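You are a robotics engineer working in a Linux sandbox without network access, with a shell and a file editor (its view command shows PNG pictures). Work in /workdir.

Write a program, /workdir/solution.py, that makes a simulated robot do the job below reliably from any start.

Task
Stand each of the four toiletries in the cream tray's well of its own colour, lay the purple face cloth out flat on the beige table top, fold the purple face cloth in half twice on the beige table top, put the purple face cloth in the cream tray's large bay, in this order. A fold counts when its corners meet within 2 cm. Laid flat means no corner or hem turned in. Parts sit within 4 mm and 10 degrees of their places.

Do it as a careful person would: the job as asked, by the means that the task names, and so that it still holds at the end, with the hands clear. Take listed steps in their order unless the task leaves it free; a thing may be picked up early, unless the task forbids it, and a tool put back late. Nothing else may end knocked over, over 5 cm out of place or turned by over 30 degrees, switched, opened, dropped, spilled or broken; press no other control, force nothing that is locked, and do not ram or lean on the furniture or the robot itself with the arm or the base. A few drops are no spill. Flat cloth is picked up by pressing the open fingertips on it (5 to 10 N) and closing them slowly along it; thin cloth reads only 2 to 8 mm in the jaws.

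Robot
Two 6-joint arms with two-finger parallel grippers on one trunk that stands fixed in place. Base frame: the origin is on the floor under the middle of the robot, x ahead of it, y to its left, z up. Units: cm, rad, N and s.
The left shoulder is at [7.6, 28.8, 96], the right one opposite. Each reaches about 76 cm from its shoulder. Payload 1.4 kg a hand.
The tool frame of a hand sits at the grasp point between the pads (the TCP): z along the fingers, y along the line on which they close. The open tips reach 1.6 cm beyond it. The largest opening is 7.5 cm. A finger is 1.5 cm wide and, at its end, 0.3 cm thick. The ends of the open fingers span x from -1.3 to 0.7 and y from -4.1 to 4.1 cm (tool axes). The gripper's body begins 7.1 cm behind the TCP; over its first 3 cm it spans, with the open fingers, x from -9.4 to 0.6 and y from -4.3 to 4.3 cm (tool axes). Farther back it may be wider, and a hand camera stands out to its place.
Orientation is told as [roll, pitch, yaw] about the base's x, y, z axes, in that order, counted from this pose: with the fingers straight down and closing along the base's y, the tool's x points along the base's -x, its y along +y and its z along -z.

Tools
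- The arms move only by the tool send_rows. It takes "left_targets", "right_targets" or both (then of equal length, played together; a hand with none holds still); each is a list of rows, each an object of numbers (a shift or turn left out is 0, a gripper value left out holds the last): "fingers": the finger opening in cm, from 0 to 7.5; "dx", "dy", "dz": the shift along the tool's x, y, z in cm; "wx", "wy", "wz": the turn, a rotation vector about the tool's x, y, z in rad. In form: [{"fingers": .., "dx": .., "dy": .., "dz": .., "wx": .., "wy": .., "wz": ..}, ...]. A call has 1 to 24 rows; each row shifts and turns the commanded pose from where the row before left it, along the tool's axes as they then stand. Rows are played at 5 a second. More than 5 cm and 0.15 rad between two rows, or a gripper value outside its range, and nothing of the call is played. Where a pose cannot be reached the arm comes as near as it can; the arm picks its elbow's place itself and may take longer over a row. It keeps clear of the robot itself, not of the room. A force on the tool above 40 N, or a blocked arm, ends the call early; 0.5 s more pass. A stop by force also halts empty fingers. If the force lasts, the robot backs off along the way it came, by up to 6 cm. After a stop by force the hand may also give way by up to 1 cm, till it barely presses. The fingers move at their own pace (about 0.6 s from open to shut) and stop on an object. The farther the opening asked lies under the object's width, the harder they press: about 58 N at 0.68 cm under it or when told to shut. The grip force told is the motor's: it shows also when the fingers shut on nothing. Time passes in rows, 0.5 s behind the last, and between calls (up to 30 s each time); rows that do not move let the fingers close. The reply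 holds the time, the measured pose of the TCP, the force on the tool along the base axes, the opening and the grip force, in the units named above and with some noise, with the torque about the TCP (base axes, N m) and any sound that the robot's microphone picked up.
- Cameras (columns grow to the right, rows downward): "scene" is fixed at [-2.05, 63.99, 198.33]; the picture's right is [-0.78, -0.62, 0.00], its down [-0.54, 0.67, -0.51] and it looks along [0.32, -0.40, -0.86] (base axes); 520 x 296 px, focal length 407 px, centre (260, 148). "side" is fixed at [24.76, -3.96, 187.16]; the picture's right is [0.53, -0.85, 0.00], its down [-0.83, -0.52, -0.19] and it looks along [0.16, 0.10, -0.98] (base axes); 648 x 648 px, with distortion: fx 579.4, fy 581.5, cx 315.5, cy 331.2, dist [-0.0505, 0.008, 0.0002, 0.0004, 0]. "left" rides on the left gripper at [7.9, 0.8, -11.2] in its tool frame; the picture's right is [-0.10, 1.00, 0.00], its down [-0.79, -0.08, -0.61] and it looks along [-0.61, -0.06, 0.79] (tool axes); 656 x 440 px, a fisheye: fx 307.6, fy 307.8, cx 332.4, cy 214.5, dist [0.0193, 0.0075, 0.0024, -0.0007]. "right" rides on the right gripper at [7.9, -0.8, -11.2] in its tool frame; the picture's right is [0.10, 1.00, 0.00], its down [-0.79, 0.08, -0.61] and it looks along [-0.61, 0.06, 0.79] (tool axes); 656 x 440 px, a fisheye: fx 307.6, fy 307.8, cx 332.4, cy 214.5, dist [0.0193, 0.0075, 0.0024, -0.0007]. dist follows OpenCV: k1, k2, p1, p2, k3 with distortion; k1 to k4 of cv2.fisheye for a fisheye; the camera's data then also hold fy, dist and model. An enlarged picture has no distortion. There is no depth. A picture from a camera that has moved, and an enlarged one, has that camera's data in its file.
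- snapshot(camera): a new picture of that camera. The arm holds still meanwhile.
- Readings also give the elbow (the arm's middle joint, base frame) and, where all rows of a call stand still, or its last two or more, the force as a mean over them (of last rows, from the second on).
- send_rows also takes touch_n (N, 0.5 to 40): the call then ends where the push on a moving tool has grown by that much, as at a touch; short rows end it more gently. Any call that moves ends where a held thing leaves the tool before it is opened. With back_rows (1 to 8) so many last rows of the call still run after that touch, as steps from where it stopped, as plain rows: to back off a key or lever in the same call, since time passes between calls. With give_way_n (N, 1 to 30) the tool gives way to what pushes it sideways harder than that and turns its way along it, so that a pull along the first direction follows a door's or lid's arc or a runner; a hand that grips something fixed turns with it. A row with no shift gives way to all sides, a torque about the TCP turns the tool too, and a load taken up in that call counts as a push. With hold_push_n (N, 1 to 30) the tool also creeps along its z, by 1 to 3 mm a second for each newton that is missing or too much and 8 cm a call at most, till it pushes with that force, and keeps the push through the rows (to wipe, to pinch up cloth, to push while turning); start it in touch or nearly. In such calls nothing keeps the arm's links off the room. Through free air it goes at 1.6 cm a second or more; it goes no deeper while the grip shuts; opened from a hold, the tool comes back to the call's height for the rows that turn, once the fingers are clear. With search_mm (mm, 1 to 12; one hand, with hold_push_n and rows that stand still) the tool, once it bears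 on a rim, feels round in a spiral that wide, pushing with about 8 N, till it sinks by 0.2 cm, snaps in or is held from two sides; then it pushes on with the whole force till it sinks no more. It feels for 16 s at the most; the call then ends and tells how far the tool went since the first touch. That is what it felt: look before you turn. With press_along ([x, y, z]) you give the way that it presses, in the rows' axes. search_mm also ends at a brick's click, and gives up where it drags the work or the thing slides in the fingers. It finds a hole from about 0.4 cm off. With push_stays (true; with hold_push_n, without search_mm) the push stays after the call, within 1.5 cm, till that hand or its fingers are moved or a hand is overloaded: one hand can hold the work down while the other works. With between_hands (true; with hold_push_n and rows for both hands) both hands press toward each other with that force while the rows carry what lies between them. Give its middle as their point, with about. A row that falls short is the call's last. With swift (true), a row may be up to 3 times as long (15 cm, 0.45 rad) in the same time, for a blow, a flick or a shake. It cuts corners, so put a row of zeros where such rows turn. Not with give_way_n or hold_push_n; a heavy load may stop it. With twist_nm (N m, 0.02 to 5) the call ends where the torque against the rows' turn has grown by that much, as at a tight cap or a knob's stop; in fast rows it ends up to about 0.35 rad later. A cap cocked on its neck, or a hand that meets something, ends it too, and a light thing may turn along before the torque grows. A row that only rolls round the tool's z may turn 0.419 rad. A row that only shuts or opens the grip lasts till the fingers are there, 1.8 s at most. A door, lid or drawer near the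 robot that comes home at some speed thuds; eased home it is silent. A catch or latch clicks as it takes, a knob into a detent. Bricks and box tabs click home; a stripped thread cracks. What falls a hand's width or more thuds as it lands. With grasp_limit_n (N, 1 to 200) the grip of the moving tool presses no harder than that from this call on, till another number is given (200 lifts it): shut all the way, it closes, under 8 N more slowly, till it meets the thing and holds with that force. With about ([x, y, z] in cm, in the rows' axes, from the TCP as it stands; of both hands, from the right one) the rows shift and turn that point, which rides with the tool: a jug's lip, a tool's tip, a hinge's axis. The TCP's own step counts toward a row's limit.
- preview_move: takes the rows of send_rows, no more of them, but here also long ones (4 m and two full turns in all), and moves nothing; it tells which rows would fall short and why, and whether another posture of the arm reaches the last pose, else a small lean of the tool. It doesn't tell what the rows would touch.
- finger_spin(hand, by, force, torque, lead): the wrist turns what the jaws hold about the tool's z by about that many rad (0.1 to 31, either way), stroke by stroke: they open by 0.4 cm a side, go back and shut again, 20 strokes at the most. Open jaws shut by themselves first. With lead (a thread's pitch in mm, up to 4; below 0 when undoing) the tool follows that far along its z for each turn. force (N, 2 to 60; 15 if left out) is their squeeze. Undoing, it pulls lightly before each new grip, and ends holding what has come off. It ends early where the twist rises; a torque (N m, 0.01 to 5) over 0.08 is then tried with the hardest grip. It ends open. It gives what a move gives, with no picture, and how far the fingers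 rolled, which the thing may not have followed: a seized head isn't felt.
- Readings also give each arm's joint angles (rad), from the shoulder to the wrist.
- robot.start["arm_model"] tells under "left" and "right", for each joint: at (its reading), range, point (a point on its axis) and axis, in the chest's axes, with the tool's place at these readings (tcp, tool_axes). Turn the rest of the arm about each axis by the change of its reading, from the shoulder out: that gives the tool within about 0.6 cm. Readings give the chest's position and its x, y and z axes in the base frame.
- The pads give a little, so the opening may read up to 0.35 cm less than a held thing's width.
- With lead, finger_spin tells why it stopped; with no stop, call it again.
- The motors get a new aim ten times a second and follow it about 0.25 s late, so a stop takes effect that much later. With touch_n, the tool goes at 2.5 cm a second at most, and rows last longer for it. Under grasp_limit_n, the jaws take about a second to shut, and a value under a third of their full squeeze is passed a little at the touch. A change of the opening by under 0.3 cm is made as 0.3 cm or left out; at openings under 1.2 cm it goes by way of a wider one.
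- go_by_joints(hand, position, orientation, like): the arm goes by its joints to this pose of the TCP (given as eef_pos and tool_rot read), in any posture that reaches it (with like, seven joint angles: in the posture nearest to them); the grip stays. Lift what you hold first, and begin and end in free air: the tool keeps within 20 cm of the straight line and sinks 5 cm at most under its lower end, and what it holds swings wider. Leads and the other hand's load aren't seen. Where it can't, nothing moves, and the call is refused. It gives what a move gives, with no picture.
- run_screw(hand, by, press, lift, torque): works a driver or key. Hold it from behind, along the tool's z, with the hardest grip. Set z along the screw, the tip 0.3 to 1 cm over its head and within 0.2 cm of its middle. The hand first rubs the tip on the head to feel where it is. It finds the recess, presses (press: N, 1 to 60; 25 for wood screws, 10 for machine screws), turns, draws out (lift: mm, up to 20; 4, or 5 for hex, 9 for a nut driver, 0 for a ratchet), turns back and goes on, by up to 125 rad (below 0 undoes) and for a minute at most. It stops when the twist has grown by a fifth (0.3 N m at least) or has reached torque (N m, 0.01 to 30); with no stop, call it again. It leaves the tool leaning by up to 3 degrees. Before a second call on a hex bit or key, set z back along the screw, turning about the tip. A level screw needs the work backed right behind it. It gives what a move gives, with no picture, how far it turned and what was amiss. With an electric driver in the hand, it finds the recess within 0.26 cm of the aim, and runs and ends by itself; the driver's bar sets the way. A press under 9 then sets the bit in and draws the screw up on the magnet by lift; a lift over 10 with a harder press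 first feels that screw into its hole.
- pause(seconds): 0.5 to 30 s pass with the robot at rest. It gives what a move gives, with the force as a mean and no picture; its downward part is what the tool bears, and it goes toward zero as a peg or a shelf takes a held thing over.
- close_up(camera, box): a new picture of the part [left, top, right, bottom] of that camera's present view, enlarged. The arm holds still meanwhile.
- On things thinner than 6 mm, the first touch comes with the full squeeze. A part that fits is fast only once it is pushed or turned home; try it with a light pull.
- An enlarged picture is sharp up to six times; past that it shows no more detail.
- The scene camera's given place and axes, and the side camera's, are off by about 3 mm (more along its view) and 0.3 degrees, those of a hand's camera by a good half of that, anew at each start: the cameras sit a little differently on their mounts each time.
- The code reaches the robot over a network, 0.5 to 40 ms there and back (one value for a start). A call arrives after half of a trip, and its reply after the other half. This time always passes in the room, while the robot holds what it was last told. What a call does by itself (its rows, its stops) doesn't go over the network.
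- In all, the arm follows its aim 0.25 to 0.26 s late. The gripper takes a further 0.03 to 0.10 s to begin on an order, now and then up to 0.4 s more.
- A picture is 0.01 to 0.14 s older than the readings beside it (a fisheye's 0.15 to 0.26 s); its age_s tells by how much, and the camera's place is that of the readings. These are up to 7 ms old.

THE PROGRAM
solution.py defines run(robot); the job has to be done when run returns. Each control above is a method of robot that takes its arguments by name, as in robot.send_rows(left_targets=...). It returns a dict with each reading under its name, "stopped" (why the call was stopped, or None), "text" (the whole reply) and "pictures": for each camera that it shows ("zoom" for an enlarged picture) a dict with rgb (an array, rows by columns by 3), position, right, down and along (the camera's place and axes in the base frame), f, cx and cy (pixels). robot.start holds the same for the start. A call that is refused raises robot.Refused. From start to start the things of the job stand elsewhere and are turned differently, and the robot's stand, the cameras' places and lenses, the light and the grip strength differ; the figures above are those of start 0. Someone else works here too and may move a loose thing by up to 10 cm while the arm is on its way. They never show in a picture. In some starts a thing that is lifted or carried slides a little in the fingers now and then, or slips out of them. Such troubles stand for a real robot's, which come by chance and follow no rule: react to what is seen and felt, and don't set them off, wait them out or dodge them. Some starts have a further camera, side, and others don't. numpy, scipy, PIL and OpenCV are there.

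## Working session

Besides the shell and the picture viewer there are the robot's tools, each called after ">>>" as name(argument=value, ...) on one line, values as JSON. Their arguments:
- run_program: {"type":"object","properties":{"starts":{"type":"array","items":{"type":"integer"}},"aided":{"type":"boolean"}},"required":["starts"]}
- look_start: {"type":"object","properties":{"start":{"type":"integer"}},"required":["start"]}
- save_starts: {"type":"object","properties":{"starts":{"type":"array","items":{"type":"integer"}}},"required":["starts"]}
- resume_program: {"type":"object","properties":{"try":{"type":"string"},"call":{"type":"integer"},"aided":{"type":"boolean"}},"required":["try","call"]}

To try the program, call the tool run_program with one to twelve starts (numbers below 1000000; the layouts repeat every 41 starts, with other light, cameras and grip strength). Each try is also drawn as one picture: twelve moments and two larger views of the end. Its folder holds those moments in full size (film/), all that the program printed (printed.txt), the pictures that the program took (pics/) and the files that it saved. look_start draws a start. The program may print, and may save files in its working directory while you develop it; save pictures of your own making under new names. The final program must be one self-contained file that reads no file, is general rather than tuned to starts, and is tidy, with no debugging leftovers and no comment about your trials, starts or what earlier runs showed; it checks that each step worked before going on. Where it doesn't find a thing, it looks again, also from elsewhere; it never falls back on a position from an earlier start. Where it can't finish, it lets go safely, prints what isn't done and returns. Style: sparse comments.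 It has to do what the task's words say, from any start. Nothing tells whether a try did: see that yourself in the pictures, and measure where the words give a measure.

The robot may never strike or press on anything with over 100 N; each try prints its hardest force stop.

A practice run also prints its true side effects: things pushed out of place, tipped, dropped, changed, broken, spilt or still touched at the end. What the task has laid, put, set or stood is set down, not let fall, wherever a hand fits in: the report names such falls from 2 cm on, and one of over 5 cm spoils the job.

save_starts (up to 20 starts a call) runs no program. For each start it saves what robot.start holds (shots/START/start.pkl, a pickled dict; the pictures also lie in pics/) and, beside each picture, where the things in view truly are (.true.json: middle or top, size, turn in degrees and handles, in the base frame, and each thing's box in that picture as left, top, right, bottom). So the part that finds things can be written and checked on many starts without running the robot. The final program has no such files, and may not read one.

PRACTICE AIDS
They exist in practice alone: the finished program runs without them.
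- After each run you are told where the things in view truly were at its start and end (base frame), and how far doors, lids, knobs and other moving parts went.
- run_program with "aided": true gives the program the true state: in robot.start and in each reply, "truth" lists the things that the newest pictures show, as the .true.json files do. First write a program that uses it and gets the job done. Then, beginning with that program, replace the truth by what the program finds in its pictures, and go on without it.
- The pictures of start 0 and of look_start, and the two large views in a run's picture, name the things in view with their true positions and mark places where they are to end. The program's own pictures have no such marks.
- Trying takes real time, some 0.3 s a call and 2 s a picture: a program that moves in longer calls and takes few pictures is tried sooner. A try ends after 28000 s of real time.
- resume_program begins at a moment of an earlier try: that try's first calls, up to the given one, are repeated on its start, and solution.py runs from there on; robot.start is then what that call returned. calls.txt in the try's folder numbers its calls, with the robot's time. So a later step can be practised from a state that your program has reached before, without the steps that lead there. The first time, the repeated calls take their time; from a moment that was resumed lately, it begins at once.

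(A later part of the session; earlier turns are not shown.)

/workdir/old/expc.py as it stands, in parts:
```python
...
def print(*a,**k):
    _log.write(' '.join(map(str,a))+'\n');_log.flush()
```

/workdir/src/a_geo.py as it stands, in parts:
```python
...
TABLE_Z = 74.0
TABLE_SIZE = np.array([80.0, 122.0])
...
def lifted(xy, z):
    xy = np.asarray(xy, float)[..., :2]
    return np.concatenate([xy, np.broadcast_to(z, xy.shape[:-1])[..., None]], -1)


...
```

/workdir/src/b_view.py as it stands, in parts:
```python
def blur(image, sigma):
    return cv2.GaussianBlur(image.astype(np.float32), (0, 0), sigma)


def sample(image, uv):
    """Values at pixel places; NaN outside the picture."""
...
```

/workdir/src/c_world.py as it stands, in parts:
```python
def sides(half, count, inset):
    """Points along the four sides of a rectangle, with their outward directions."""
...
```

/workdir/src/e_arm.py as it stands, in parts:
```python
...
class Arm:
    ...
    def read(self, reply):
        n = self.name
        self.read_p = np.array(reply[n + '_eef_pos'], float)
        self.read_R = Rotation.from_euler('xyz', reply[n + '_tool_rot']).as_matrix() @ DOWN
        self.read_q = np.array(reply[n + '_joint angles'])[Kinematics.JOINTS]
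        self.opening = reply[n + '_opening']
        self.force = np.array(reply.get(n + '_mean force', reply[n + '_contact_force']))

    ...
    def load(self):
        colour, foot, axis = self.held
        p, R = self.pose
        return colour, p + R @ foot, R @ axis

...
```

```bash
cd /workdir; cat src/k_fold.py src/l_job.py src/x_trace.py src/y_full.py src/y_lab.py
```

```text
def near_and_far(corners):
    """A rectangle's corners as [[near left, near right], [far left, far right]]."""
    pairs = corners[np.argsort(corners[:, 0])].reshape(2, 2, 2)
    return np.array([pair[np.argsort(-pair[:, 1])] for pair in pairs])


class Folder:
    """Folds the flat cloth toward the robot, then sideways, and carries it to the bay."""
    BIAS = 0.0

    def __init__(self, hands):
        self.hands, self.bot, self.world = hands, hands.bot, hands.world

    def arc(self, starts, ends, stops, rest=1):
        """Carries pinched cloth, {arm: (xy, yaw)}, along an arch given as (share of the way, height)."""
        self.hands.carry({arm: [self.hands.carrying(arm, lifted(xy + t * (ends[arm] - xy), z), yaw) for t, z in stops]
                          for arm, (xy, yaw) in starts.items()}, rest=rest)

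    def first_fold_grips(self, outline):
        """The far corners with a hand each, {arm: (corner, tool axes)}; None if the cloth lies unhandily."""
        near, far = near_and_far(outline.box()[0])
        ahead, grips = unit((far - near).sum(0)), {}
        for arm, start, end, side in zip(self.bot.arms, far, near, (1, -1)):
            corner = outline.nearest(start, 2.0)
            if corner is None or abs(bearing(ahead)) > 0.4:
                return None
            cost, R = self.hands.pinch_axes(arm, corner.at + 1.6 * corner.inward, bearing(ahead) - side * np.pi / 4)
            last = self.hands.reaching(arm, lifted(end + 2.5 * ahead - 1.3 * side * left_of(ahead), 76), facing(R))
            if not np.isfinite(cost) or last is None or arm.room(*last, self.hands.OPEN) < 0.1:
                return None
            grips[arm] = corner, R
        return grips if self.second_fold_plans(np.r_[near, (near + far) / 2]) else None

    def first_fold(self, outline, grips):
        bot, hands = self.bot, self.hands
        near, far = near_and_far(outline.box()[0])
        ahead = unit((far - near).sum(0))
        bias = self.BIAS * self.second_fold_plans(np.r_[near, (near + far) / 2])[0][3]
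        hands.pinch(grips, 1.6)
        starts = {arm: (arm.tip[:2], facing(arm.pose[1])) for arm in bot.arms}
        ends = {arm: end + 2.5 * ahead - 1.3 * side * left_of(ahead) + bias for arm, end, side in zip(bot.arms, near, (1, -1))}
        self.arc(starts, ends, ((0.05, 77), (0.2, 81), (0.4, 84.5), (0.55, 85), (0.7, 83)), rest=2)
        for arm, end in zip(bot.arms, near):
            close = Outline([bot.look(arm)], end, 12)
            corner = close.nearest(end, 3.0) if close.found else None
            trace('under', bot, arm, close, end, corner)
            if corner and corner.squareness > 0.35:
                ends[arm] = ends[arm] + corner.at - end
        self.arc(starts, ends, ((0.85, 79.5), (0.95, 77.3), (1.0, 76)))
        trace('laid', bot, ends)
        hands.release(bot.arms)
        return near

    def second_fold_plans(self, corners):
        """(cost, arm, middle of the hem to lift, way to the other hem, that hem's corners, tool axes), the best first."""
        hands, plans = self.hands, []
        ends = near_and_far(corners).transpose(1, 0, 2)
        pin, opening, rolls, _ = hands.SCOOPS[2]
        for arm, (start, end) in itertools.product(self.bot.arms, (ends, ends[::-1])):
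            edge, way = start.mean(0), unit((end - start).sum(0))
            for cost, R in hands.edge_axes(arm, [(edge + (pin - opening / 2) * way, way)], opening, rolls[0]):
                last = hands.reaching(arm, lifted(end.mean(0) - way, 76.8), facing(R))
                if last and math.cos(facing(R)) > 0 and arm.room(*last, 6.0) > 0.2:
                    stowing = self.stow_plans(np.r_[end, ((start + end) / 2)[::-1]], end[0])
                    if stowing:
                        plans.append((cost + math.acos(min(-last[1][2, 2], 1)) + 0.5 * stowing[0][0], arm, edge, way, end, R))
        return sorted(plans, key=lambda plan: plan[0])

    def second_fold(self, plan):
        bot, hands = self.bot, self.hands
        _, arm, edge, way, end, R = plan
        bot.make_way(arm, edge, end[0])
        hands.scoop(arm, edge, way, R, 2)
        starts, target = {arm: (arm.tip[:2], facing(arm.pose[1]))}, end.mean(0)
        self.arc(starts, {arm: target - 4 * way}, ((0.05, 77.5), (0.2, 82), (0.4, 85), (0.55, 85), (0.7, 83)), rest=2)
        view = bot.look(arm)
        close = Outline([view], end[0], 12)
        corner = close.nearest(end[0], 3.0) if close.found else None
        trace('under', bot, arm, close, end[0], corner)
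        if corner and corner.squareness > 0.35:
            target = target + corner.at - end[0]
        self.arc(starts, {arm: target - 4 * way}, ((0.85, 80), (0.95, 77.8), (1, 76.8)))
        trace('laid', bot, {arm: target - 4 * way})
        hands.slip_out(arm, 3 * way, 6.0)
        return end[:1]

    def stow_plans(self, corners, open_corner):
        """(cost, arm, place on a hem, inward, tool axes, where the fingertips end, inward there), the best first."""
        hands, kit, plans = self.hands, self.world.pose('kit'), []
        pin, opening, rolls, _ = hands.SCOOPS[4]
        k, centre, bay = norm(corners - open_corner).argmin(), corners.mean(0), placed(kit, [BAY_X, 0])
        for arm, j in itertools.product(self.bot.arms, (k - 1, (k + 1) % 4)):
            if norm(bay - arm.kin.base) > 66:
                continue
            along = unit(corners[j] - corners[k])
            edge = corners[k] + 6.5 * along
            inward = left_of(along) * np.sign(left_of(along) @ (centre - edge))
            aside = (centre - edge) @ left_of(inward)
            for cost, R in hands.edge_axes(arm, [(edge + (pin - opening / 2) * inward, inward)], opening, rolls[0]):
                for quarter in range(4):
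                    body = toward(kit[2] + quarter * np.pi / 2)
                    yaw, end = facing(R) + bearing(body) - bearing(inward), bay - 2.8 * body - aside * left_of(body)
                    if abs(wrap(yaw - arm.heading(end))) > 1.8:
                        continue
                    poses = [hands.reaching(arm, lifted(end + s * body, z), yaw) for s, z in ((-2.5, 76), (2, 78), (8, 89), (8, 99))]
                    gap = min(arm.room(*pose, wide) if pose else -1 for pose, wide in zip(poses, (6.5, 1, 1, 1)))
                    if gap > 0.2:
                        slant = math.acos(min(-poses[0][1][2, 2], 1))
                        plans.append((cost + slant + 0.5 / (min(gap, 2) + 0.3) + 0.5 * (quarter % 2 == 0), arm, edge, inward, R, end, body))
        return sorted(plans, key=lambda plan: plan[0])

    def stow(self, plan):
        bot, hands = self.bot, self.hands
        _, arm, edge, inward, R, end, body = plan
        bot.make_way(arm, edge, end)
        hands.scoop(arm, edge, inward, R, 4)
        start, yaw = arm.tip[:2], facing(R)
        hands.carry({arm: [hands.carrying(arm, lifted(start + s * inward, z), yaw) for s, z in ((1, 78), (3, 83), (5, 90), (6, 99))]})
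        start, over, kit = start + 6 * inward, end + 8 * body, self.world.pose('kit')
        first, last = wrap(yaw - arm.heading(start)), wrap(yaw + bearing(body) - bearing(inward) - arm.heading(over))
        stops = [(start + t * (over - start), first + t * (last - first)) for t in np.linspace(0, 1, 7)[1:]]
        hands.carry({arm: [hands.carrying(arm, lifted(xy, 99), arm.heading(xy) + turned) for xy, turned in stops]}, 3.0, 2)
        yaw = arm.heading(over) + last
        bot.look(arm)
        moved = self.world.pose('kit')
        end, turned = placed(moved, within(kit, end)), wrap(moved[2] - kit[2])
        body = toward(bearing(body) + turned)
        hands.carry({arm: [hands.carrying(arm, lifted(end + s * body, z), yaw + turned)
                           for s, z in ((8, 97), (8, 89), (6, 84), (3, 79.5), (1, 77), (0, 76.3))]}, 2.0, 1)
        trace('laid', bot, {arm: end})
        hands.slip_out(arm, -2.5 * body, 6.5)


class RedTray:
    """Slides the emptied red tray out of the cloth's way, and back."""

    def __init__(self, hands):
        self.hands, self.bot, self.world = hands, hands.bot, hands.world
        self.home = None

    def make_room(self):
        world = self.world
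        if 'red' not in world.known:
            return
        pose = world.pose('red')
        self.home = pose if self.home is None else self.home
        if best_place(self.bot, pose)[0] > 2.5:
            return
        limit = world.pose('table')[1] - TABLE_SIZE[1] / 2 + 4.8
        goals = [np.array([pose[0], y, pose[2] - wrap(pose[2], np.pi / 2)]) for y in np.linspace(pose[1], min(limit, pose[1]), 8)]
        rooms = [min(best_place(self.bot, goal)[0], 4.0) for goal in goals]
        goal = goals[np.argmax(np.array(rooms) > max(rooms) - 0.2)]
        if max(rooms) > best_place(self.bot, pose)[0] + 0.7:
            self.slide(goal)

    def put_back(self):
        """True once the tray is seen where it stood."""
        if self.home is None:
            return True
        self.bot.watch({self.bot.right: self.world.pose('red')[:2]})
        pose = self.world.pose('red')
        if norm(pose[:2] - self.home[:2]) < 2.0 and abs(wrap(pose[2] - self.home[2], np.pi / 2)) < 0.2:
            return True
        self.slide(self.home)
        return False

    def slide(self, goal):
        bot, hands, world, arm = self.bot, self.hands, self.world, self.bot.right
        pose, options = world.pose('red'), []
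        goal = np.r_[goal[:2], pose[2] + wrap(goal[2] - pose[2], np.pi / 2)]
        for outward in circle(4):
            rim = outward * (RED_HALF - 0.25)
            spots = [(placed(at, rim), at[:2] - placed(at, outward)) for at in (pose, goal)]
            if min(world.on_table(xy) for xy, _ in spots) > 3:
                options += [(cost + 0.5 * spots[0][1][1], rim, R) for cost, R in hands.edge_axes(arm, spots, 3.0, ignore=['red'])]
        if not options:
            raise Trouble('the red tray cannot be gripped')
        _, rim, R = min(options, key=lambda option: option[0])
        view = hands.hover({arm: (placed(pose, rim), R)})[arm]
        seen = world.pose('red')
        if norm(seen[:2] - pose[:2]) > 2 or abs(seen[2] - pose[2]) > 0.2:
            raise Trouble('the red tray has moved')
        xy = placed(seen, rim)
        bot.play({arm: [by_tip(lifted(xy, z), R) for z in (77.5, 75.5, 74.5)]}, step=2.0, fingers=3.0, rest=1)
        bot.grip([arm], 0.0)
        trace('rim', bot, arm.opening, arm.tip, xy, view.confirms)
        if not 0.1 < arm.opening < 1.2:
            raise Trouble('the fingers missed the red tray')
        grip, z = within(seen, arm.tip), arm.tip[2] + 0.15
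        way = [by_tip(lifted(placed(at, grip), z), turn((at[2] - seen[2]) * UP) @ R) for at in np.linspace(seen, goal, 4)[1:]]
        bot.play({arm: way}, step=1.5, rest=2)
        world.put('red', goal)
        hands.release([arm])
        bot.look(arm)


class Cloth:
    """Takes the cloth from flat over the two folds into the bay, and starts over where a look shows a step has failed."""

    def __init__(self, bot, centre):
        self.bot, self.world, self.hands = bot, bot.world, ClothHands(bot)
        self.flattener, self.folder, self.tray = Flattener(self.hands), Folder(self.hands), RedTray(self.hands)
        self.centre = centre
        self.folds, self.open_corners, self.cleared = 0, np.zeros((0, 2)), 0

    def look(self):
        z = TABLE_Z + 0.3
        outline = None if self.centre is None else self.hands.observe(self.centre, z)
        views = self.bot.scan()
        while outline is None:
            view = next(views, None)
            if view is None:
                raise Hopeless('the cloth is not found')
            glimpse = Outline([view], view.origin, 60)
            if glimpse.found:
                outline = self.hands.observe(glimpse.centre, z)
        self.centre = outline.centre
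        return outline

    @staticmethod
    def folds_shown(outline):
        """How often the cloth is folded in half, if its outline is a clean rectangle of such a size; else None."""
        corners, gaps = outline.box()
        lengths = np.sort(norm(corners - np.roll(corners, 1, 0)))
        whole, half = np.abs(lengths - CLOTH_SIDE) < 1.5, np.abs(lengths - CLOTH_SIDE / 2 - 0.5) < 1.6
        trace('shape', None, lengths, gaps, outline.area / CLOTH_SIDE ** 2)
        if whole.all() and gaps.max() < 0.9 and outline.area > 0.95 * CLOTH_SIDE ** 2:
            return 0
        if half[:2].all() and whole[2:].all() and gaps.max() < 1.6:
            return 1
        return 2 if half.all() and gaps.max() < 1.8 else None

    def in_bay(self, outline):
        local = within(self.world.pose('kit'), outline.centre) - [BAY_X, 0]
        return abs(local[0]) < 5 and abs(local[1]) < 10

    def step(self):
        """Does the next thing; True once the cloth lies folded in the bay."""
        self.hands.let_go()
        if self.cleared < 3:
            self.cleared += 1
            self.tray.make_room()
            self.cleared = 3
        outline = self.look()
        shown, corners = self.folds_shown(outline), outline.box()[0]
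        if self.folds == 2 and self.in_bay(outline):
            return True
        if shown == 0:
            grips = self.folder.first_fold_grips(outline)
            if grips:
                self.folds = 1
                self.open_corners = self.folder.first_fold(outline, grips)
                self.centre = (outline.centre + self.open_corners.mean(0)) / 2
                return False
        if shown == 1 and self.folds:
            plans = self.folder.second_fold_plans(corners)
            if plans:
                self.folds = 2
                self.open_corners = self.folder.second_fold(plans[0])
                self.centre = (outline.centre + plans[0][4].mean(0)) / 2
                return False
        if shown == 2 and self.folds == 2:
            plans = self.folder.stow_plans(corners, self.open_corners[0])
            if plans:
                self.folder.stow(plans[0])
                self.centre = placed(self.world.pose('kit'), [BAY_X, 0])
                return False
        stacked = self.folds == 2 and outline.area < 0.42 * CLOTH_SIDE ** 2
        if self.folds:
            self.flattener.own_corners, self.folds = self.open_corners, 0
        place = best_place(self.bot, self.world.pose('red') if 'red' in self.world.known else None)[1]
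        self.centre = self.flattener.advance(outline, place, stacked)
        return False


def persist(step, tries):
    """Repeats a step till it reports its work done."""
    for _ in range(tries):
        try:
            if step():
                return True
        except (Trouble, ValueError, IndexError, np.linalg.LinAlgError) as trouble:
            trace('trouble', None, trouble)
        except Hopeless as reason:
            print(reason)
            break
    return False


import pickle, time, traceback
_log = open('log.txt', 'w') if __name__ != '__main__' else None
_S = dict(t=0, n=0, T={}, t0=time.time(), calls=0)
np.set_printoptions(suppress=True, linewidth=200, precision=2)
NAMES = dict(blue='shower gel bottle', orange='shampoo bottle', pink='hand cream jar', green='deodorant stick')


def say(*a):
    _log.write('%5.1f ' % _S['t'] + ' '.join(str(round(x, 2) if isinstance(x, float) else x) for x in a) + '\n'); _log.flush()


def spy(robot):
    for name in ('send_rows', 'snapshot', 'pause', 'close_up'):
        def wrapped(_f=getattr(robot, name), **k):
            r = _f(**k); _S['calls'] += 1
            for t in r.get('truth', []): _S['T'][t['name']] = t
            _S['t'] = r.get('time_s', _S['t'])
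            return r
        setattr(robot, name, wrapped)
    for t in robot.start.get('truth', []): _S['T'][t['name']] = t


def draw(o,C=None,size=300,half=24,marks=()):
    g=np.stack(np.meshgrid(np.linspace(half,-half,size),np.linspace(half,-half,size)),-1)[...,::-1]+o.centre
    im=np.zeros((size,size,3))
    for v in o.views[::-1]:
        s=v.at(v.raw,lifted(g,74.3));ok=np.isfinite(s[...,0])&((v.at(v.hidden,lifted(g,74.3))<.5)|(im.sum(2)==0));im[ok]=s[ok]
    im=im.astype(np.uint8).copy();px=lambda p:tuple(((half-(np.array(p)[:2]-o.centre))[::-1]*size/2/half).astype(int).tolist())
    for p,s in zip(o.ring[::3],o.seen[::3]):im[min(max(px(p)[1],0),size-1),min(max(px(p)[0],0),size-1)]=(0,255,0) if s else (255,0,0)
    for c in o.corners:cv2.circle(im,px(c.at),3,(0,255,255),1);cv2.putText(im,'%.0f'%(10*c.squareness),px(c.at-3*c.inward),0,.4,(0,0,0),1)
    if C is not None:
        for i,p in enumerate(C):cv2.circle(im,px(p),2,(255,255,0),-1);cv2.putText(im,str(i),px(np.array(p[:2])+[.5,-.7]),0,.35,(255,255,0),1)
    for p in marks:cv2.drawMarker(im,px(p),(255,0,0),1,8,1)
    return im


def corners():
    return np.array(_S['T']['purple face cloth']['own_corners']) if 'purple face cloth' in _S['T'] else None


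def keep(im, tag):
    _S['k'] = _S.get('k', 0) + 1
    cv2.imwrite('c%02d_%s.png' % (_S['k'], tag), np.ascontiguousarray(im[:, :, ::-1]))
    return _S['k']


def trace(kind, bot, *a):
    if kind == 'send':
        rows, reply = a
        say('  send', _S['calls'], [(m.name[0], len(r), m.pose[0].round(2).tolist(), m.opening, m.force.round().tolist()) for m, r in rows.items()], (bot.stopped or '')[:110])
    elif kind == 'look':
        arm, v = a; _S['n'] += 1; W = bot.world
        pickle.dump(dict(x=W.x, known=W.known, filled=W.filled, loose=W.loose, leaflet=W.leaflet, cov=W.cov, slack=arm.slack, calls=_S['calls'], origin=v.origin, axes=v.axes, tint=v.tint, arm=arm.name, pose=arm.pose, held=arm.held,
                         pic=dict(rgb=cv2.imencode('.jpg', v.raw[:, :, ::-1], [1, 97])[1], f=v.focal[0], fy=v.focal[1], cx=v.centre[0], cy=v.centre[1], dist=v.dist), T=_S['T']), open('v%03d.pkl' % _S['n'], 'wb'))
        say(' look', _S['n'], arm.name, [len(g[1]) for g in v.fit.lines], v.confirms, 'kit', W.pose('kit'), 'red', W.pose('red'), 'sl', np.degrees(arm.slack).round(1), 'real', round(time.time() - _S['t0']))
    elif kind == 'load':
        arm, v, foot, axis, share = a; c = arm.held[0]; t = _S['T'].get(NAMES[c]); k = _S['T'].get('cream shower kit tray')
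        seat = placed(bot.world.pose('kit'), well(c)); extra = ''
        if t and k: extra = 'true', np.array(t['centre'][:2]) - placed(np.r_[k['centre'][:2], rad(k['yaw'])], well(c)), t.get('foot_top_z'), t.get('tilt')
        say(' load', c, 'off', foot[:2] - seat, 'z', foot[2], 'tilt', np.degrees(axis[:2]), 'moved', foot - arm.load()[1], 'share', share, *extra)
    elif kind == 'outline':
        o = a[0]; k = keep(draw(o, corners()), 'o'); t = _S['T'].get('purple face cloth', {})
        pickle.dump(dict(ring=o.ring, seen=o.seen, T=t, views=list(range(_S['n'] - len(o.views) + 1, _S['n'] + 1)), centre=o.centre), open('o%02d.pkl' % k, 'wb'))
        say('OUTLINE', k, 'seen', o.seen.mean(), 'area', o.area / CLOTH_SIDE ** 2, 'open', t.get('lies_open'), t.get('own_corners'), 'call', _S['calls'])
    elif kind == 'close':
        arm, o, old, c = a
        if o.found:
            o.centre = old.at; k = keep(draw(o, corners(), half=8, marks=[old.at]), 'n')
        say(' close', arm.name, _S.get('k'), 'shift', c and c.at - old.at, c and c.squareness, 'true', corners() is not None and norm(corners()[:, :2] - (c or old).at).min())
    elif kind == 'pinch':
        say(' PINCH', [(m.name[0], m.opening, (m.tip - lifted(xy, 0)).round(1).tolist(), m.force.round().tolist(), round(math.degrees(facing(R))), round(math.degrees(math.acos(min(1, -R[2, 2]))))) for m, (xy, R) in a[0].items()])
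    elif kind == 'under':
        arm, o, end, c = a
        if o.found:
            o.centre = end; keep(draw(o, corners(), half=8, marks=[end]), 'u')
        say(' under', arm.name, _S.get('k'), 'shift', c and c.at - end, c and c.squareness, 'true', cs())
    elif kind == 'laid':
        say(' laid', [(m.name[0], (m.tip - lifted(xy, 0)).round(1).tolist()) for m, xy in a[0].items()], cs())
    elif kind == 'scoop':
        arm, shift, R = a
        say(' SCOOP', arm.name, arm.opening, 'shift', shift, 'facing', round(math.degrees(facing(R))), 'lean', round(math.degrees(math.acos(min(1, -R[2, 2])))), arm.force.round(), cs())
    elif kind == 'trouble':
        say('TROUBLE', _S['calls'], str(a[0])[:150], '' if isinstance(a[0], Trouble) else traceback.format_exc()[-900:])
    else:
        say(kind, _S['calls'], *a)


def cs():
    c = corners()
    return None if c is None else c.round(1).tolist()


def truth_bottles():
    k = _S['T'].get('cream shower kit tray')
    return k and {c: ((np.array(_S['T'][n]['centre'][:2]) - placed(np.r_[k['centre'][:2], rad(k['yaw'])], well(c))).round(1).tolist(), _S['T'][n]['foot_top_z'][0]) for c, n in NAMES.items()}


def film(robot, centre, half=22, tag='f', cam=None):
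    cam = cam or ('side' if _S.get('side', True) else 'scene')
    if cam not in _S:
        try:
            _S[cam] = robot.snapshot(camera=cam)['pictures'][cam]
        except robot.Refused:
            _S['side'] = False
            return film(robot, centre, half, tag)
    p = _S[cam]
    d = lifted(centre, 77) - p['position']; z = d @ p['along']
    u, v, s = p['cx'] + p['f'] * (d @ p['right']) / z, p['cy'] + p['f'] * (d @ p['down']) / z, p['f'] * half / z
    h, w = p['rgb'].shape[:2]
    im = robot.close_up(camera=cam, box=[int(max(u - s, 0)), int(max(v - s, 0)), int(min(u + s, w)), int(min(v + s, h))])['pictures']['zoom']['rgb']
    k = keep(cv2.resize(im, None, fx=400 / max(im.shape), fy=400 / max(im.shape), interpolation=cv2.INTER_AREA), tag)
    say('FILM', k, {a: b for a, b in _S['T'].get('purple face cloth', {}).items() if a not in ('name', 'corners')})


def revive(robot, run, call=10 ** 9):
    import glob
    spy(robot)
    bot = Bot(robot); W = bot.world
    ds = [pickle.load(open(f, 'rb')) for f in sorted(glob.glob('/workdir/runs/%s/v*.pkl' % run))]
    d = [d for d in ds if d.get('calls', 0) <= call][-1]
    W.x, W.known, W.filled, W.loose, W.leaflet = d['x'], d['known'], d['filled'], d.get('loose', {}), d.get('leaflet')
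    W.cov = d.get('cov', np.diag(np.square(([0.002] * 6 + [0.002] * 3 + [0.1] * 3) * 2 + [0.1, 0.1, 0.001] + [0.1, 0.1, 0.005] * 2)))
    for arm in bot.arms:
        arm.tint = [e['tint'] for e in ds if e['arm'] == arm.name][0]
    return bot


def run(robot):
    spy(robot)
    bot = Bot(robot)
    try:
        job = Toiletries(bot)
        persist(lambda: job.survey() or True, 2)
        say('found', job.world.loose, job.world.leaflet)
        if persist(job.step, 20):
            say('BOTTLES', _S['calls'], truth_bottles())
            cloth = Cloth(bot, np.median(job.cloth, 0) if len(job.cloth) else None)
            print('cloth', persist(cloth.step, 12), 'tray', persist(cloth.tray.put_back, 4))
        bot.park(*bot.arms)
    except Exception:
        print(traceback.format_exc()[-600:])
    print('filled', len(bot.world.filled), _S['t'], _S['calls'], round(time.time() - _S['t0']))


def nudge(hands, spots, z=74.0):
    bot = hands.bot
    R = {arm: hands.pinch_axes(arm, xy)[1] for arm, (xy, _) in spots.items()}
    bot.go({arm: by_tip(lifted(xy, 78.5), R[arm]) for arm, (xy, _) in spots.items()}, fingers=0.0)
    bot.play({arm: [by_tip(lifted(xy, 76), R[arm]), by_tip(lifted(xy, z), R[arm])] for arm, (xy, _) in spots.items()}, step=1.5, rest=1, press=True)
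    t0 = {arm: arm.tip for arm in spots}; c0 = corners(); f = [arm.force.round().tolist() for arm in spots]
    bot.play({arm: [by_tip(lifted(xy + d, z), R[arm])] for arm, (xy, d) in spots.items()}, step=0.7, rest=2, press=True)
    t1 = {arm: arm.tip for arm in spots}; c1 = corners()
    bot.rise({arm: 80 for arm in spots}, step=2.5, rest=2)
    say('N', [(a.name[0], spots[a][1], t0[a][2].round(1), (t1[a] - t0[a]).round(1).tolist()) for a in spots], f, 'held', (c1 - c0)[:, :2].round(1).tolist(), 'after', (corners() - c0)[:, :2].round(1).tolist(), 'E', errs())


def errs():
    c = corners()
    return (c[3] - c[2]).round(1).tolist(), (c[0] - c[1]).round(1).tolist()


def zoom(robot, bot, arm, xy, half=6, tag='z'):
    v = bot.look(arm); uv = v.project(lifted(xy + sides([half, half], 3, 0)[0], 74.8)); lo, hi = np.clip(uv.min(0), 0, [656, 440]), np.clip(uv.max(0), 0, [656, 440])
    p = robot.close_up(camera=arm.name, box=[int(lo[0]), int(lo[1]), int(hi[0]), int(hi[1])])['pictures']['zoom']
    k = keep(p['rgb'], tag); pickle.dump(dict(p=p, view=_S['n'], T=_S['T']), open('z%02d.pkl' % k, 'wb'))


def run(robot):
    bot = revive(robot, '025_start5', 260); L, Rr = bot.arms
    cloth = Cloth(bot, np.array([43.5, -3.5])); hands, folder = cloth.hands, cloth.folder
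    o = cloth.look(); grips = folder.first_fold_grips(o)
    near, far = near_and_far(o.box()[0]); ahead = unit((far - near).sum(0))
    hands.pinch(grips, 1.6)
    starts = {arm: (arm.tip[:2], facing(arm.pose[1])) for arm in bot.arms}
    ends = {arm: end + 3.5 * ahead - 1.3 * side * left_of(ahead) for arm, end, side in zip(bot.arms, near, (1, -1))}
    folder.arc(starts, ends, ((0.05, 77), (0.2, 81), (0.4, 84.5), (0.55, 85), (0.7, 83), (0.85, 79.5), (0.95, 77.3), (1.0, 76)))
    hands.release(bot.arms); say('F', errs(), cs())
    A = np.array
    for dl, dr, back in (([1, 0], [1, 0], 9), ([1, 0], [1, 0], 9), ([1, 0], [1, 0], 9), ([1.2, 0], [1.2, 0], 4), ([-1, 0], [-1, 0], 3), ([0, 1], [0, 1], 3), ([0, -1], [0, -1], 3)):
        c = corners()
        nudge(hands, {L: (c[3, :2] + [back, -3], A(dl, float)), Rr: (c[0, :2] + [back, 3], A(dr, float))})
        if dl[0] in (1.2, -1):
            c = corners()
            hands.hover({L: (c[3, :2] + [6, -4], tool(-0.6)), Rr: (c[0, :2] + [6, 4], tool(0.6))})
            zoom(robot, bot, L, c[3, :2]); zoom(robot, bot, Rr, c[0, :2])
```

```bash
cd /workdir; cat dev/sheet.py dev/lib.py dev/ev.sh dev/vs.py; ls shots/0 shots/0/pics; ls runs | tail -20; python3 dev/sheet.py 4 0.75 $(for s in 0 5 27 34 6 21 1 2 3 4 7 8 9 10 11 12; do ls shots/$s/pics/*scene.png; done)
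```

```text
import sys,cv2,numpy as np,glob
def sheet(ims,cols,out,sc=1,labels=None):
    ims=[cv2.resize(i,None,fx=sc,fy=sc,interpolation=cv2.INTER_AREA) if sc!=1 else i.copy() for i in ims]
    H=max(i.shape[0] for i in ims);W=max(i.shape[1] for i in ims)
    o=np.zeros((H*((len(ims)+cols-1)//cols),W*cols,3),np.uint8)
    for k,i in enumerate(ims):
        if labels: cv2.putText(i,str(labels[k]),(3,14),0,0.5,(0,255,255),1)
        o[k//cols*H:k//cols*H+i.shape[0],k%cols*W:k%cols*W+i.shape[1]]=i
    cv2.imwrite(out,o)
if __name__=='__main__':
    cols,sc=int(sys.argv[1]),float(sys.argv[2]);fs=sys.argv[3:]
    sheet([cv2.imread(f) for f in fs],cols,'/workdir/view/m.png',sc,[f.split('/')[-1][:-4] for f in fs])
import sys,glob,pickle,time
sys.path[:0]=['/workdir/dev']
from sheet import sheet
for _f in sorted(glob.glob('/workdir/src/[a-w]_*.py')): exec(compile(open(_f).read(),_f,'exec'))
np.set_printoptions(suppress=True,linewidth=220,precision=2)


def load_view(f):
    d=pickle.load(open(f,'rb'));p=dict(d['pic']);p['rgb']=cv2.imdecode(p['rgb'],1)[:,:,::-1].copy()
    p['position']=d['origin'];p['right'],p['down'],p['along']=d['axes'].T
    v=View(p,d['tint']);W=World();W.x=d['x'];W.known=d['known'];W.filled=d['filled'];W.loose=d.get('loose') or {c:(f,UP) for c,f in d.get('standing',{}).items() if c not in d['filled']};W.leaflet=d.get('leaflet')
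    return v,W,d
def show(imgs,cols=3,scale=1.0,name='m'):
    imgs=[cv2.resize(np.clip(i,0,255).astype(np.uint8),None,fx=scale,fy=scale,interpolation=cv2.INTER_AREA) for i in imgs]
    h=max(i.shape[0] for i in imgs);w=max(i.shape[1] for i in imgs);rows=-(-len(imgs)//cols);o=np.zeros((rows*h,cols*w,3),np.uint8)
    for k,i in enumerate(imgs):o[k//cols*h:k//cols*h+i.shape[0],k%cols*w:k%cols*w+i.shape[1]]=i if i.ndim==3 else i[...,None]
    cv2.imwrite('/workdir/view/%s.png'%name,o[:,:,::-1])
def draw(o,C=None,size=300,half=24,marks=()):
    g=np.stack(np.meshgrid(np.linspace(half,-half,size),np.linspace(half,-half,size)),-1)[...,::-1]+o.centre
    im=np.zeros((size,size,3))
    for v in o.views[::-1]:
        s=v.at(v.raw,lifted(g,74.3));ok=np.isfinite(s[...,0])&((v.at(v.hidden,lifted(g,74.3))<.5)|(im.sum(2)==0));im[ok]=s[ok]
    im=im.astype(np.uint8).copy();px=lambda p:tuple(((half-(np.array(p)[:2]-o.centre))[::-1]*size/2/half).astype(int).tolist())
    for p,s in zip(o.ring[::3],o.seen[::3]):im[min(max(px(p)[1],0),size-1),min(max(px(p)[0],0),size-1)]=(0,255,0) if s else (255,0,0)
    for c in o.corners:cv2.circle(im,px(c.at),3,(0,255,255),1);cv2.putText(im,'%.0f'%(10*c.squareness),px(c.at-3*c.inward),0,.4,(0,0,0),1)
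    if C is not None:
        for i,p in enumerate(C):cv2.circle(im,px(p),2,(255,255,0),-1);cv2.putText(im,str(i),px(np.array(p[:2])+[.5,-.7]),0,.35,(255,255,0),1)
    for p in marks:cv2.drawMarker(im,px(p),(255,0,0),1,8,1)
    return im


def raw_view(f):
    """view with its read pose, arm with its readings, and the saved record"""
    import re,os
    v,W,d=load_view(f);run=os.path.dirname(f);n=int(f[-7:-4])
    line=[l for l in open(run+'/log.txt') if ' look %d '%n in l][0];sl=np.radians(np.array(re.search(r'sl \[(.*?)\]',line).group(1).split(),float))
    start=pickle.load(open('/workdir/shots/%d/start.pkl'%(int(run.split('start')[1])%41),'rb'));arm=Arm(d['arm'],start,W);k=W.SLOT[d['arm']];x=W.x
    arm.slack=sl;p,R=d['pose'];arm.read_p,arm.read_R=p,R
    for _ in range(3):
        arm.read_q=arm.kin.inverse(arm.read_p,arm.read_R)[0];s,r=arm.error(arm.read_q,x[k:k+6],sl);arm.read_p,arm.read_R=p-s,r.T@R
    v.read_origin=arm.read_p+arm.read_R@(R.T@(v.origin-p)-x[k+9:k+12]);v.read_axes=arm.read_R@turn(x[k+6:k+9]).T@R.T@v.axes
    arm.held=d['held'];return v,arm,W,d
#!/bin/bash
# events of a run without sends and looks: ev.sh RUN [pattern]
grep -vE '^ *[0-9.]+ +(send|look|slid|load|seated|close|stretch) ' /workdir/runs/$1/log.txt | sed -e 's/np.float64//g; s/array//g' | grep -E "${2:-.}" | cut -c1-${W:-170}
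# vs.py RUN SCALE COLS n n n : logged views as one sheet
exec(open('/workdir/dev/lib.py').read())
run,sc,cols=sys.argv[1],float(sys.argv[2]),int(sys.argv[3]);ims=[]
for n in sys.argv[4:]:
    d=pickle.load(open('/workdir/runs/%s/v%03d.pkl'%(run,int(n)),'rb'));im=cv2.imdecode(d['pic']['rgb'],1)[:,:,::-1].copy();cv2.putText(im,n,(5,40),0,1.3,(255,255,0),3);ims.append(im)
show(ims,cols,sc)
shots/0:
pics
start.pkl

shots/0/pics:
000_left.json
000_left.png
000_left.true.json
000_right.json
000_right.png
000_right.true.json
000_scene.json
000_scene.png
000_scene.true.json
000_side.json
000_side.png
000_side.true.json
017_start11
017_start12
017_start28
017_start36
017_start6
018_start6
019_start6
020_start6
021_start6
022_start6
023_start6
024_start6
025_start0
025_start21
025_start27
025_start34
025_start5
025_start6
026_start5
027_start5
```

View /workdir/view/m.png

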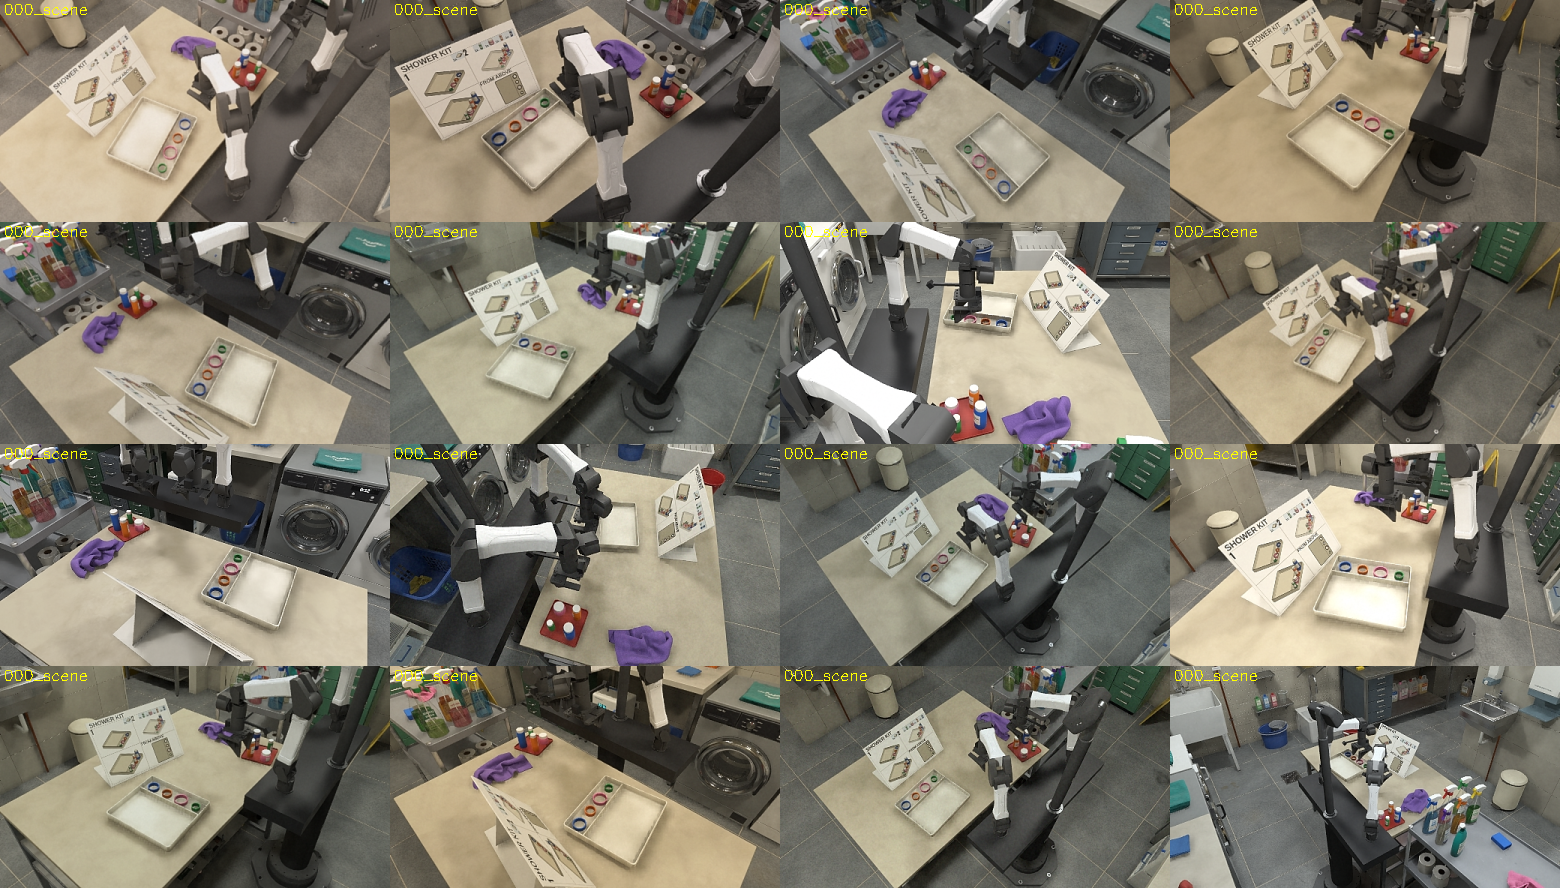

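```bash
cd /workdir; export OMP_NUM_THREADS=1; cat > dev/t0.py <<'E'
exec(open('/workdir/dev/lib.py').read())
import json
L=pickle.load(open('dev/layouts.pkl','rb'));print(type(L),len(L));print(L[0] if not isinstance(L,dict) else L[list(L)[0]])
for s in range(0,60):
    st=pickle.load(open('shots/%d/start.pkl'%s,'rb'));p=st['pictures']['scene']
    print(s,p['rgb'].shape,round(p['f']),p.get('model'),p.get('dist'),'side' in st['pictures'],end=' | ')
print(json.load(open('shots/0/pics/000_scene.true.json')))
E
python3 dev/t0.py | cut -c1-5000
```

```text
<class 'dict'> 41
{'leaf': array([81., 25.,  0.]), 'tray': [49.3, 29.2, -165.0], 'red': [np.float64(36.975), np.float64(-26.4), -83.0], 'table': [64.5, 23.0, 74.0], 'cloth': [[67.7, -21.0, 74.3], [76.3, -13.6, 74.3], [67.5, -33.0, 74.3], [52.9, -21.9, 74.4]]}
0 (296, 520, 3) 407 None None True | 1 (296, 520, 3) 407 None None True | 2 (296, 520, 3) 407 None None True | 3 (296, 520, 3) 320 None None True | 4 (296, 520, 3) 292 None None True | 5 (296, 520, 3) 396 None None True | 6 (296, 520, 3) 308 None None True | 7 (296, 520, 3) 407 None None True | 8 (296, 520, 3) 302 None None True | 9 (296, 520, 3) 407 None None True | 10 (296, 520, 3) 304 None None True | 11 (296, 520, 3) 407 None None True | 12 (296, 520, 3) 407 None None True | 13 (296, 520, 3) 295 None None True | 14 (296, 520, 3) 407 None None True | 15 (296, 520, 3) 407 None None True | 16 (296, 520, 3) 249 None None True | 17 (296, 520, 3) 407 None None True | 18 (296, 520, 3) 340 None None True | 19 (296, 520, 3) 396 None None True | 20 (296, 520, 3) 330 None None True | 21 (296, 520, 3) 285 None None True | 22 (296, 520, 3) 296 None None True | 23 (296, 520, 3) 283 None None True | 24 (296, 520, 3) 303 None None True | 25 (296, 520, 3) 348 None None True | 26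 (296, 520, 3) 407 None None True | 27 (296, 520, 3) 297 None None True | 28 (296, 520, 3) 284 None None True | 29 (296, 520, 3) 293 None None True | 30 (296, 520, 3) 276 None None True | 31 (296, 520, 3) 407 None None True | 32 (296, 520, 3) 374 None None True | 33 (296, 520, 3) 291 None None True | 34 (296, 520, 3) 326 None None True | 35 (296, 520, 3) 407 None None True | 36 (296, 520, 3) 281 None None True | 37 (296, 520, 3) 328 None None True | 38 (296, 520, 3) 407 None None True | 39 (296, 520, 3) 407 None None True | 40 (296, 520, 3) 278 None None True | 41 (296, 520, 3) 407 None None True | 42 (296, 520, 3) 381 None None True | 43 (296, 520, 3) 331 None None True | 44 (296, 520, 3) 288 None None True | 45 (296, 520, 3) 323 None None True | 46 (296, 520, 3) 395 None None True | 47 (296, 520, 3) 407 None None True | 48 (296, 520, 3) 363 None None True | 49 (296, 520, 3) 407 None None True | 50 (296, 520, 3) 387 None None True | 51 (296, 520, 3) 407 None None True | 52 (296, 520, 3) 407 None None True | 53 (296, 520, 3) 368 None None True | 54 (296, 520, 3) 407 None None True | 55 (296, 520, 3) 296 None None True | 56 (296, 520, 3) 319 None None True | 57 (296, 520, 3) 407 None None True | 58 (296, 520, 3) 407 None None True | 59 (296, 520, 3) 407 None None True | {'time_s': 0.0, 'things': [{'name': 'cream shower kit tray', 'centre': [49.3, 29.2, 75.7], 'size': [29.0, 32.0, 3.5], 'yaw': -165.0, 'tilt': 0, 'foot_top_z': [74.0, 77.5], 'box': [142, 129, 263, 242]}, {'name': 'shower gel bottle', 'centre': [41.4, -29.9, 79.8], 'size': [4.2, 4.2, 10.9], 'yaw': -83.0, 'tilt': 0, 'foot_top_z': [74.4, 85.3], 'box': [319, 65, 333, 92]}, {'name': 'shampoo bottle', 'centre': [40.5, -22.0, 79.3], 'size': [3.5, 3.5, 9.9], 'yaw': -83.0, 'tilt': 0, 'foot_top_z': [74.4, 84.3], 'box':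 [310, 82, 321, 105]}, {'name': 'hand cream jar', 'centre': [32.5, -22.9, 76.9], 'size': [5.0, 5.0, 5.0], 'yaw': -83.0, 'tilt': 0, 'foot_top_z': [74.4, 79.4], 'box': [326, 98, 341, 116]}, {'name': 'deodorant stick', 'centre': [33.5, -30.8, 78.1], 'size': [2.8, 2.8, 7.4], 'yaw': -83.0, 'tilt': 0, 'foot_top_z': [74.4, 81.8], 'box': [339, 81, 349, 99]}, {'name': 'purple face cloth', 'centre': [67.8, -22.4, 75.9], 'corners': [[78.0, -23.4, 74.5], [76.3, -13.6, 74.3], [52.9, -21.9, 74.4], [61.9, -33.0, 75.4]], 'top_z': 79.2, 'own_corners': [[67.7, -21.0, 74.3], [76.3, -13.6, 74.3], [67.5, -33.0, 74.3], [52.9, -21.9, 74.4]], 'lies_open': 0.36, 'box': [228, 48, 288, 81]}, {'name': 'beige table top', 'top': [64.5, 23.0, 74.0], 'size': [121.0, 79.0], 'yaw': -90.0}, {'name': "cream tray's large bay", 'top': [53.4, 30.3, 74.4], 'size': [19.2, 30.8], 'yaw': -165.0}, {'name': 'glass cleaner spray', 'centre': [47.8, -54.0, 99.0], 'size': [9.4, 6.0, 28.0], 'yaw': -6.0, 'tilt': 0, 'foot_top_z': [85.0, 113.0], 'box': [338, 0, 365, 31]}, {'name': 'glass cleaner trigger', 'centre': [44.4, -53.6, 108.2], 'handles': [[43.8, -53.6, 107.0]], 'moves': 'turns', 'axis': [-0.11, -0.99, 0.0], 'pivot': [45.1, -53.7, 110.6], 'now': -0.0, 'shut_open': [0.0, 20.0]}, {'name': 'descaler spray', 'centre': [48.4, -63.5, 99.0], 'size': [9.4, 6.0, 28.0], 'yaw': 13.0, 'tilt': 0, 'foot_top_z': [85.0, 113.0], 'box': [349, 0, 375, 16]}, {'name': 'descaler trigger', 'centre': [45.1, -64.2, 108.2], 'handles': [[44.6, -64.4, 107.0]], 'moves': 'turns', 'axis': [0.23, -0.97, 0.0], 'pivot': [45.8, -64.1, 110.6], 'now': -0.0, 'shut_open': [0.0, 20.0]}, {'name': 'red toiletry tray', 'centre': [37.0, -26.4, 74.6], 'size': [16.0, 16.0, 1.2], 'yaw': -83.0, 'tilt': 0, 'foot_top_z': [74.0, 75.2], 'box': [304, 77, 356, 122]},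 {'name': 'toilet gel bottle', 'centre': [49.7, -73.9, 97.4], 'size': [8.8, 5.1, 24.7], 'yaw': 15.0, 'tilt': 0, 'foot_top_z': [85.0, 109.7]}, {'name': 'sanitiser spray', 'centre': [60.8, -53.1, 99.0], 'size': [9.4, 6.0, 28.0], 'yaw': -5.0, 'tilt': 0, 'foot_top_z': [85.0, 113.0], 'box': [310, 0, 333, 17]}, {'name': 'degreaser trigger', 'centre': [58.0, -62.6, 108.2], 'handles': [[57.4, -62.6, 107.0]], 'moves': 'tur
```

```bash
cd /workdir; export OMP_NUM_THREADS=1; cat > dev/t0.py <<'E'
exec(open('/workdir/dev/lib.py').read())
L=pickle.load(open('dev/layouts.pkl','rb'))
def table_in(picture):
    """The table's middle as the fixed camera shows it: where a bright, warm rectangle of its size ends on all sides."""
    cell=0.5
    xy=np.stack(np.mgrid[-5:130:cell,-75:135:cell],-1)
    d=(lifted(xy,TABLE_Z)-picture['position'])@np.array([picture[k] for k in ('right','down','along')]).T
    uv=[picture['cx'],picture['cy']]+picture['f']*d[...,:2]/np.maximum(d[...,2:],1)
    rgb=sample(picture['rgb'],uv)
    warm=np.log(np.maximum(rgb@[1,0.5,-1],0)+15)
    total=0
    for axis,sign in itertools.product((0,1),(-1,1)):
        fall=np.nan_to_num(np.clip(np.roll(warm,2*sign,axis)-np.roll(warm,-2*sign,axis),-0.6,0.9))
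        size=np.round(TABLE_SIZE/cell).astype(int)
        total=total+np.roll(ndimage.uniform_filter1d(fall,size[1-axis],1-axis,mode='constant'),-sign*size[axis]//2,axis)
    total=np.where((np.abs(xy-[60,30])<[14,30]).all(-1),blur(total,1.0),-9)
    k=np.unravel_index(total.argmax(),total.shape)
    return xy[k],total,xy
for s in range(0,60):
    st=pickle.load(open('shots/%d/start.pkl'%s,'rb'));p=st['pictures']['scene']
    import json
    T=[t for f in glob.glob('shots/%d/pics/*.true.json'%s) for t in json.load(open(f))['things'] if t['name']=='beige table top'][0]['top']
    m,total,xy=table_in(p)
    alt=[total.max()-total[np.abs(xy[...,a]-m[a])>3].max() for a in (0,1)]
    print(s,m-T[:2],np.round(total.max(),2),np.round(alt,2),end=' | ' if s%2==0 else '\n')
E
python3 dev/t0.py
```

```text
0 [-0.5  0. ] 1.13 [0.5  0.45] | 1 [0.5 0. ] 1.05 [0.68 0.2 ]
2 [0.5 0.5] 1.65 [0.59 0.81] | 3 [-0.5 -0.5] 1.66 [0.81 0.74]
4 [ 0.  -0.5] 1.36 [0.73 0.52] | 5 [0.  0.5] 1.01 [0.54 0.33]
6 [0. 0.] 1.5 [0.72 0.54] | 7 [ 1.  -0.5] 2.12 [0.95 1.14]
8 [ 0.5 -0.5] 0.91 [0.56 0.14] | 9 [ 0.5 -0.5] 1.1 [0.46 0.41]
10 [-0.5  1.5] 1.5 [0.78 0.62] | 11 [0. 0.] 1.85 [0.89 0.81]
12 [0.5 0. ] 0.96 [0.01 0.25] | 13 [-0.5  1. ] 1.32 [0.68 0.58]
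14 [0.5 0. ] 1.82 [0.89 0.92] | 15 [ 0. -1.] 1.39 [0.49 0.63]
16 [0.  0.5] 1.26 [0.62 0.19] | 17 [0.5 0. ] 1.56 [0.65 0.45]
18 [-0.5  0. ] 1.29 [0.72 0.43] | 19 [-0.5 -2. ] 0.98 [0.56 0.22]
20 [ 0.  -0.5] 1.13 [0.59 0.38] | 21 [-1.5 -0.5] 1.27 [0.53 0.44]
22 [-0.5  0. ] 0.98 [0.6  0.21] | 23 [0.5 0.5] 1.68 [0.9  0.59]
24 [-0.5 -1.5] 0.72 [0.39 0.1 ] | 25 [-0.5 -0.5] 1.42 [0.69 0.39]
26 [0.  0.5] 1.71 [0.8  0.79] | 27 [-0.5 -0.5] 1.62 [0.96 0.64]
28 [ 0. -1.] 1.56 [0.71 0.68] | 29 [ 3.5 -3. ] 0.68 [0.11 0.08]
30 [-0.5  0. ] 0.98 [0.63 0.11] | 31 [-0.5 -0.5] 1.77 [0.89 0.53]
32 [0.  0.5] 1.48 [0.65 0.6 ] | 33 [0.5 0. ] 1.04 [0.63 0.22]
34 [ 4.5 -2.5] 0.65 [0.03 0.19] | 35 [1.  1.5] 1.42 [0.67 0.56]
36 [0. 1.] 0.96 [0.45 0.28] | 37 [-0.5  0. ] 1.25 [0.26 0.61]
38 [0.  0.5] 1.26 [0.14 0.57] | 39 [-2.   1.5] 1.15 [0.11 0.51]
40 [ 0.  -2.5] 1.5 [0.79 0.52] | 41 [ 0.5 -1. ] 1.42 [0.78 0.52]
42 [0.  0.5] 0.81 [0.45 0.17] | 43 [1. 0.] 1.1 [0.41 0.33]
44 [ 0.  -0.5] 1.36 [0.84 0.44] | 45 [-1.  -0.5] 1.02 [0.62 0.1 ]
46 [ 0. -1.] 1.12 [0.31 0.55] | 47 [-0.5 -0.5] 1.52 [0.57 0.73]
48 [ 0.5 -0.5] 1.29 [0.56 0.51] | 49 [1. 0.] 0.82 [0.27 0.16]
50 [-0.5 -1. ] 1.52 [0.75 0.56] | 51 [ 0.5 -1. ] 1.67 [0.71 0.84]
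52 [-1.  1.] 1.63 [0.79 0.66] | 53 [0. 0.] 1.06 [0.4  0.39]
54 [0. 1.] 1.7 [1.   0.67] | 55 [ 0.  -1.5] 1.13 [0.62 0.31]
56 [ 0.5 -1. ] 0.62 [0.23 0.12] | 57 [0. 1.] 1.18 [0.58 0.37]
58 [0.5 0. ] 0.93 [0.57 0.18] | 59 [-0.5  0. ] 1.38 [0.86 0.4 ]
```

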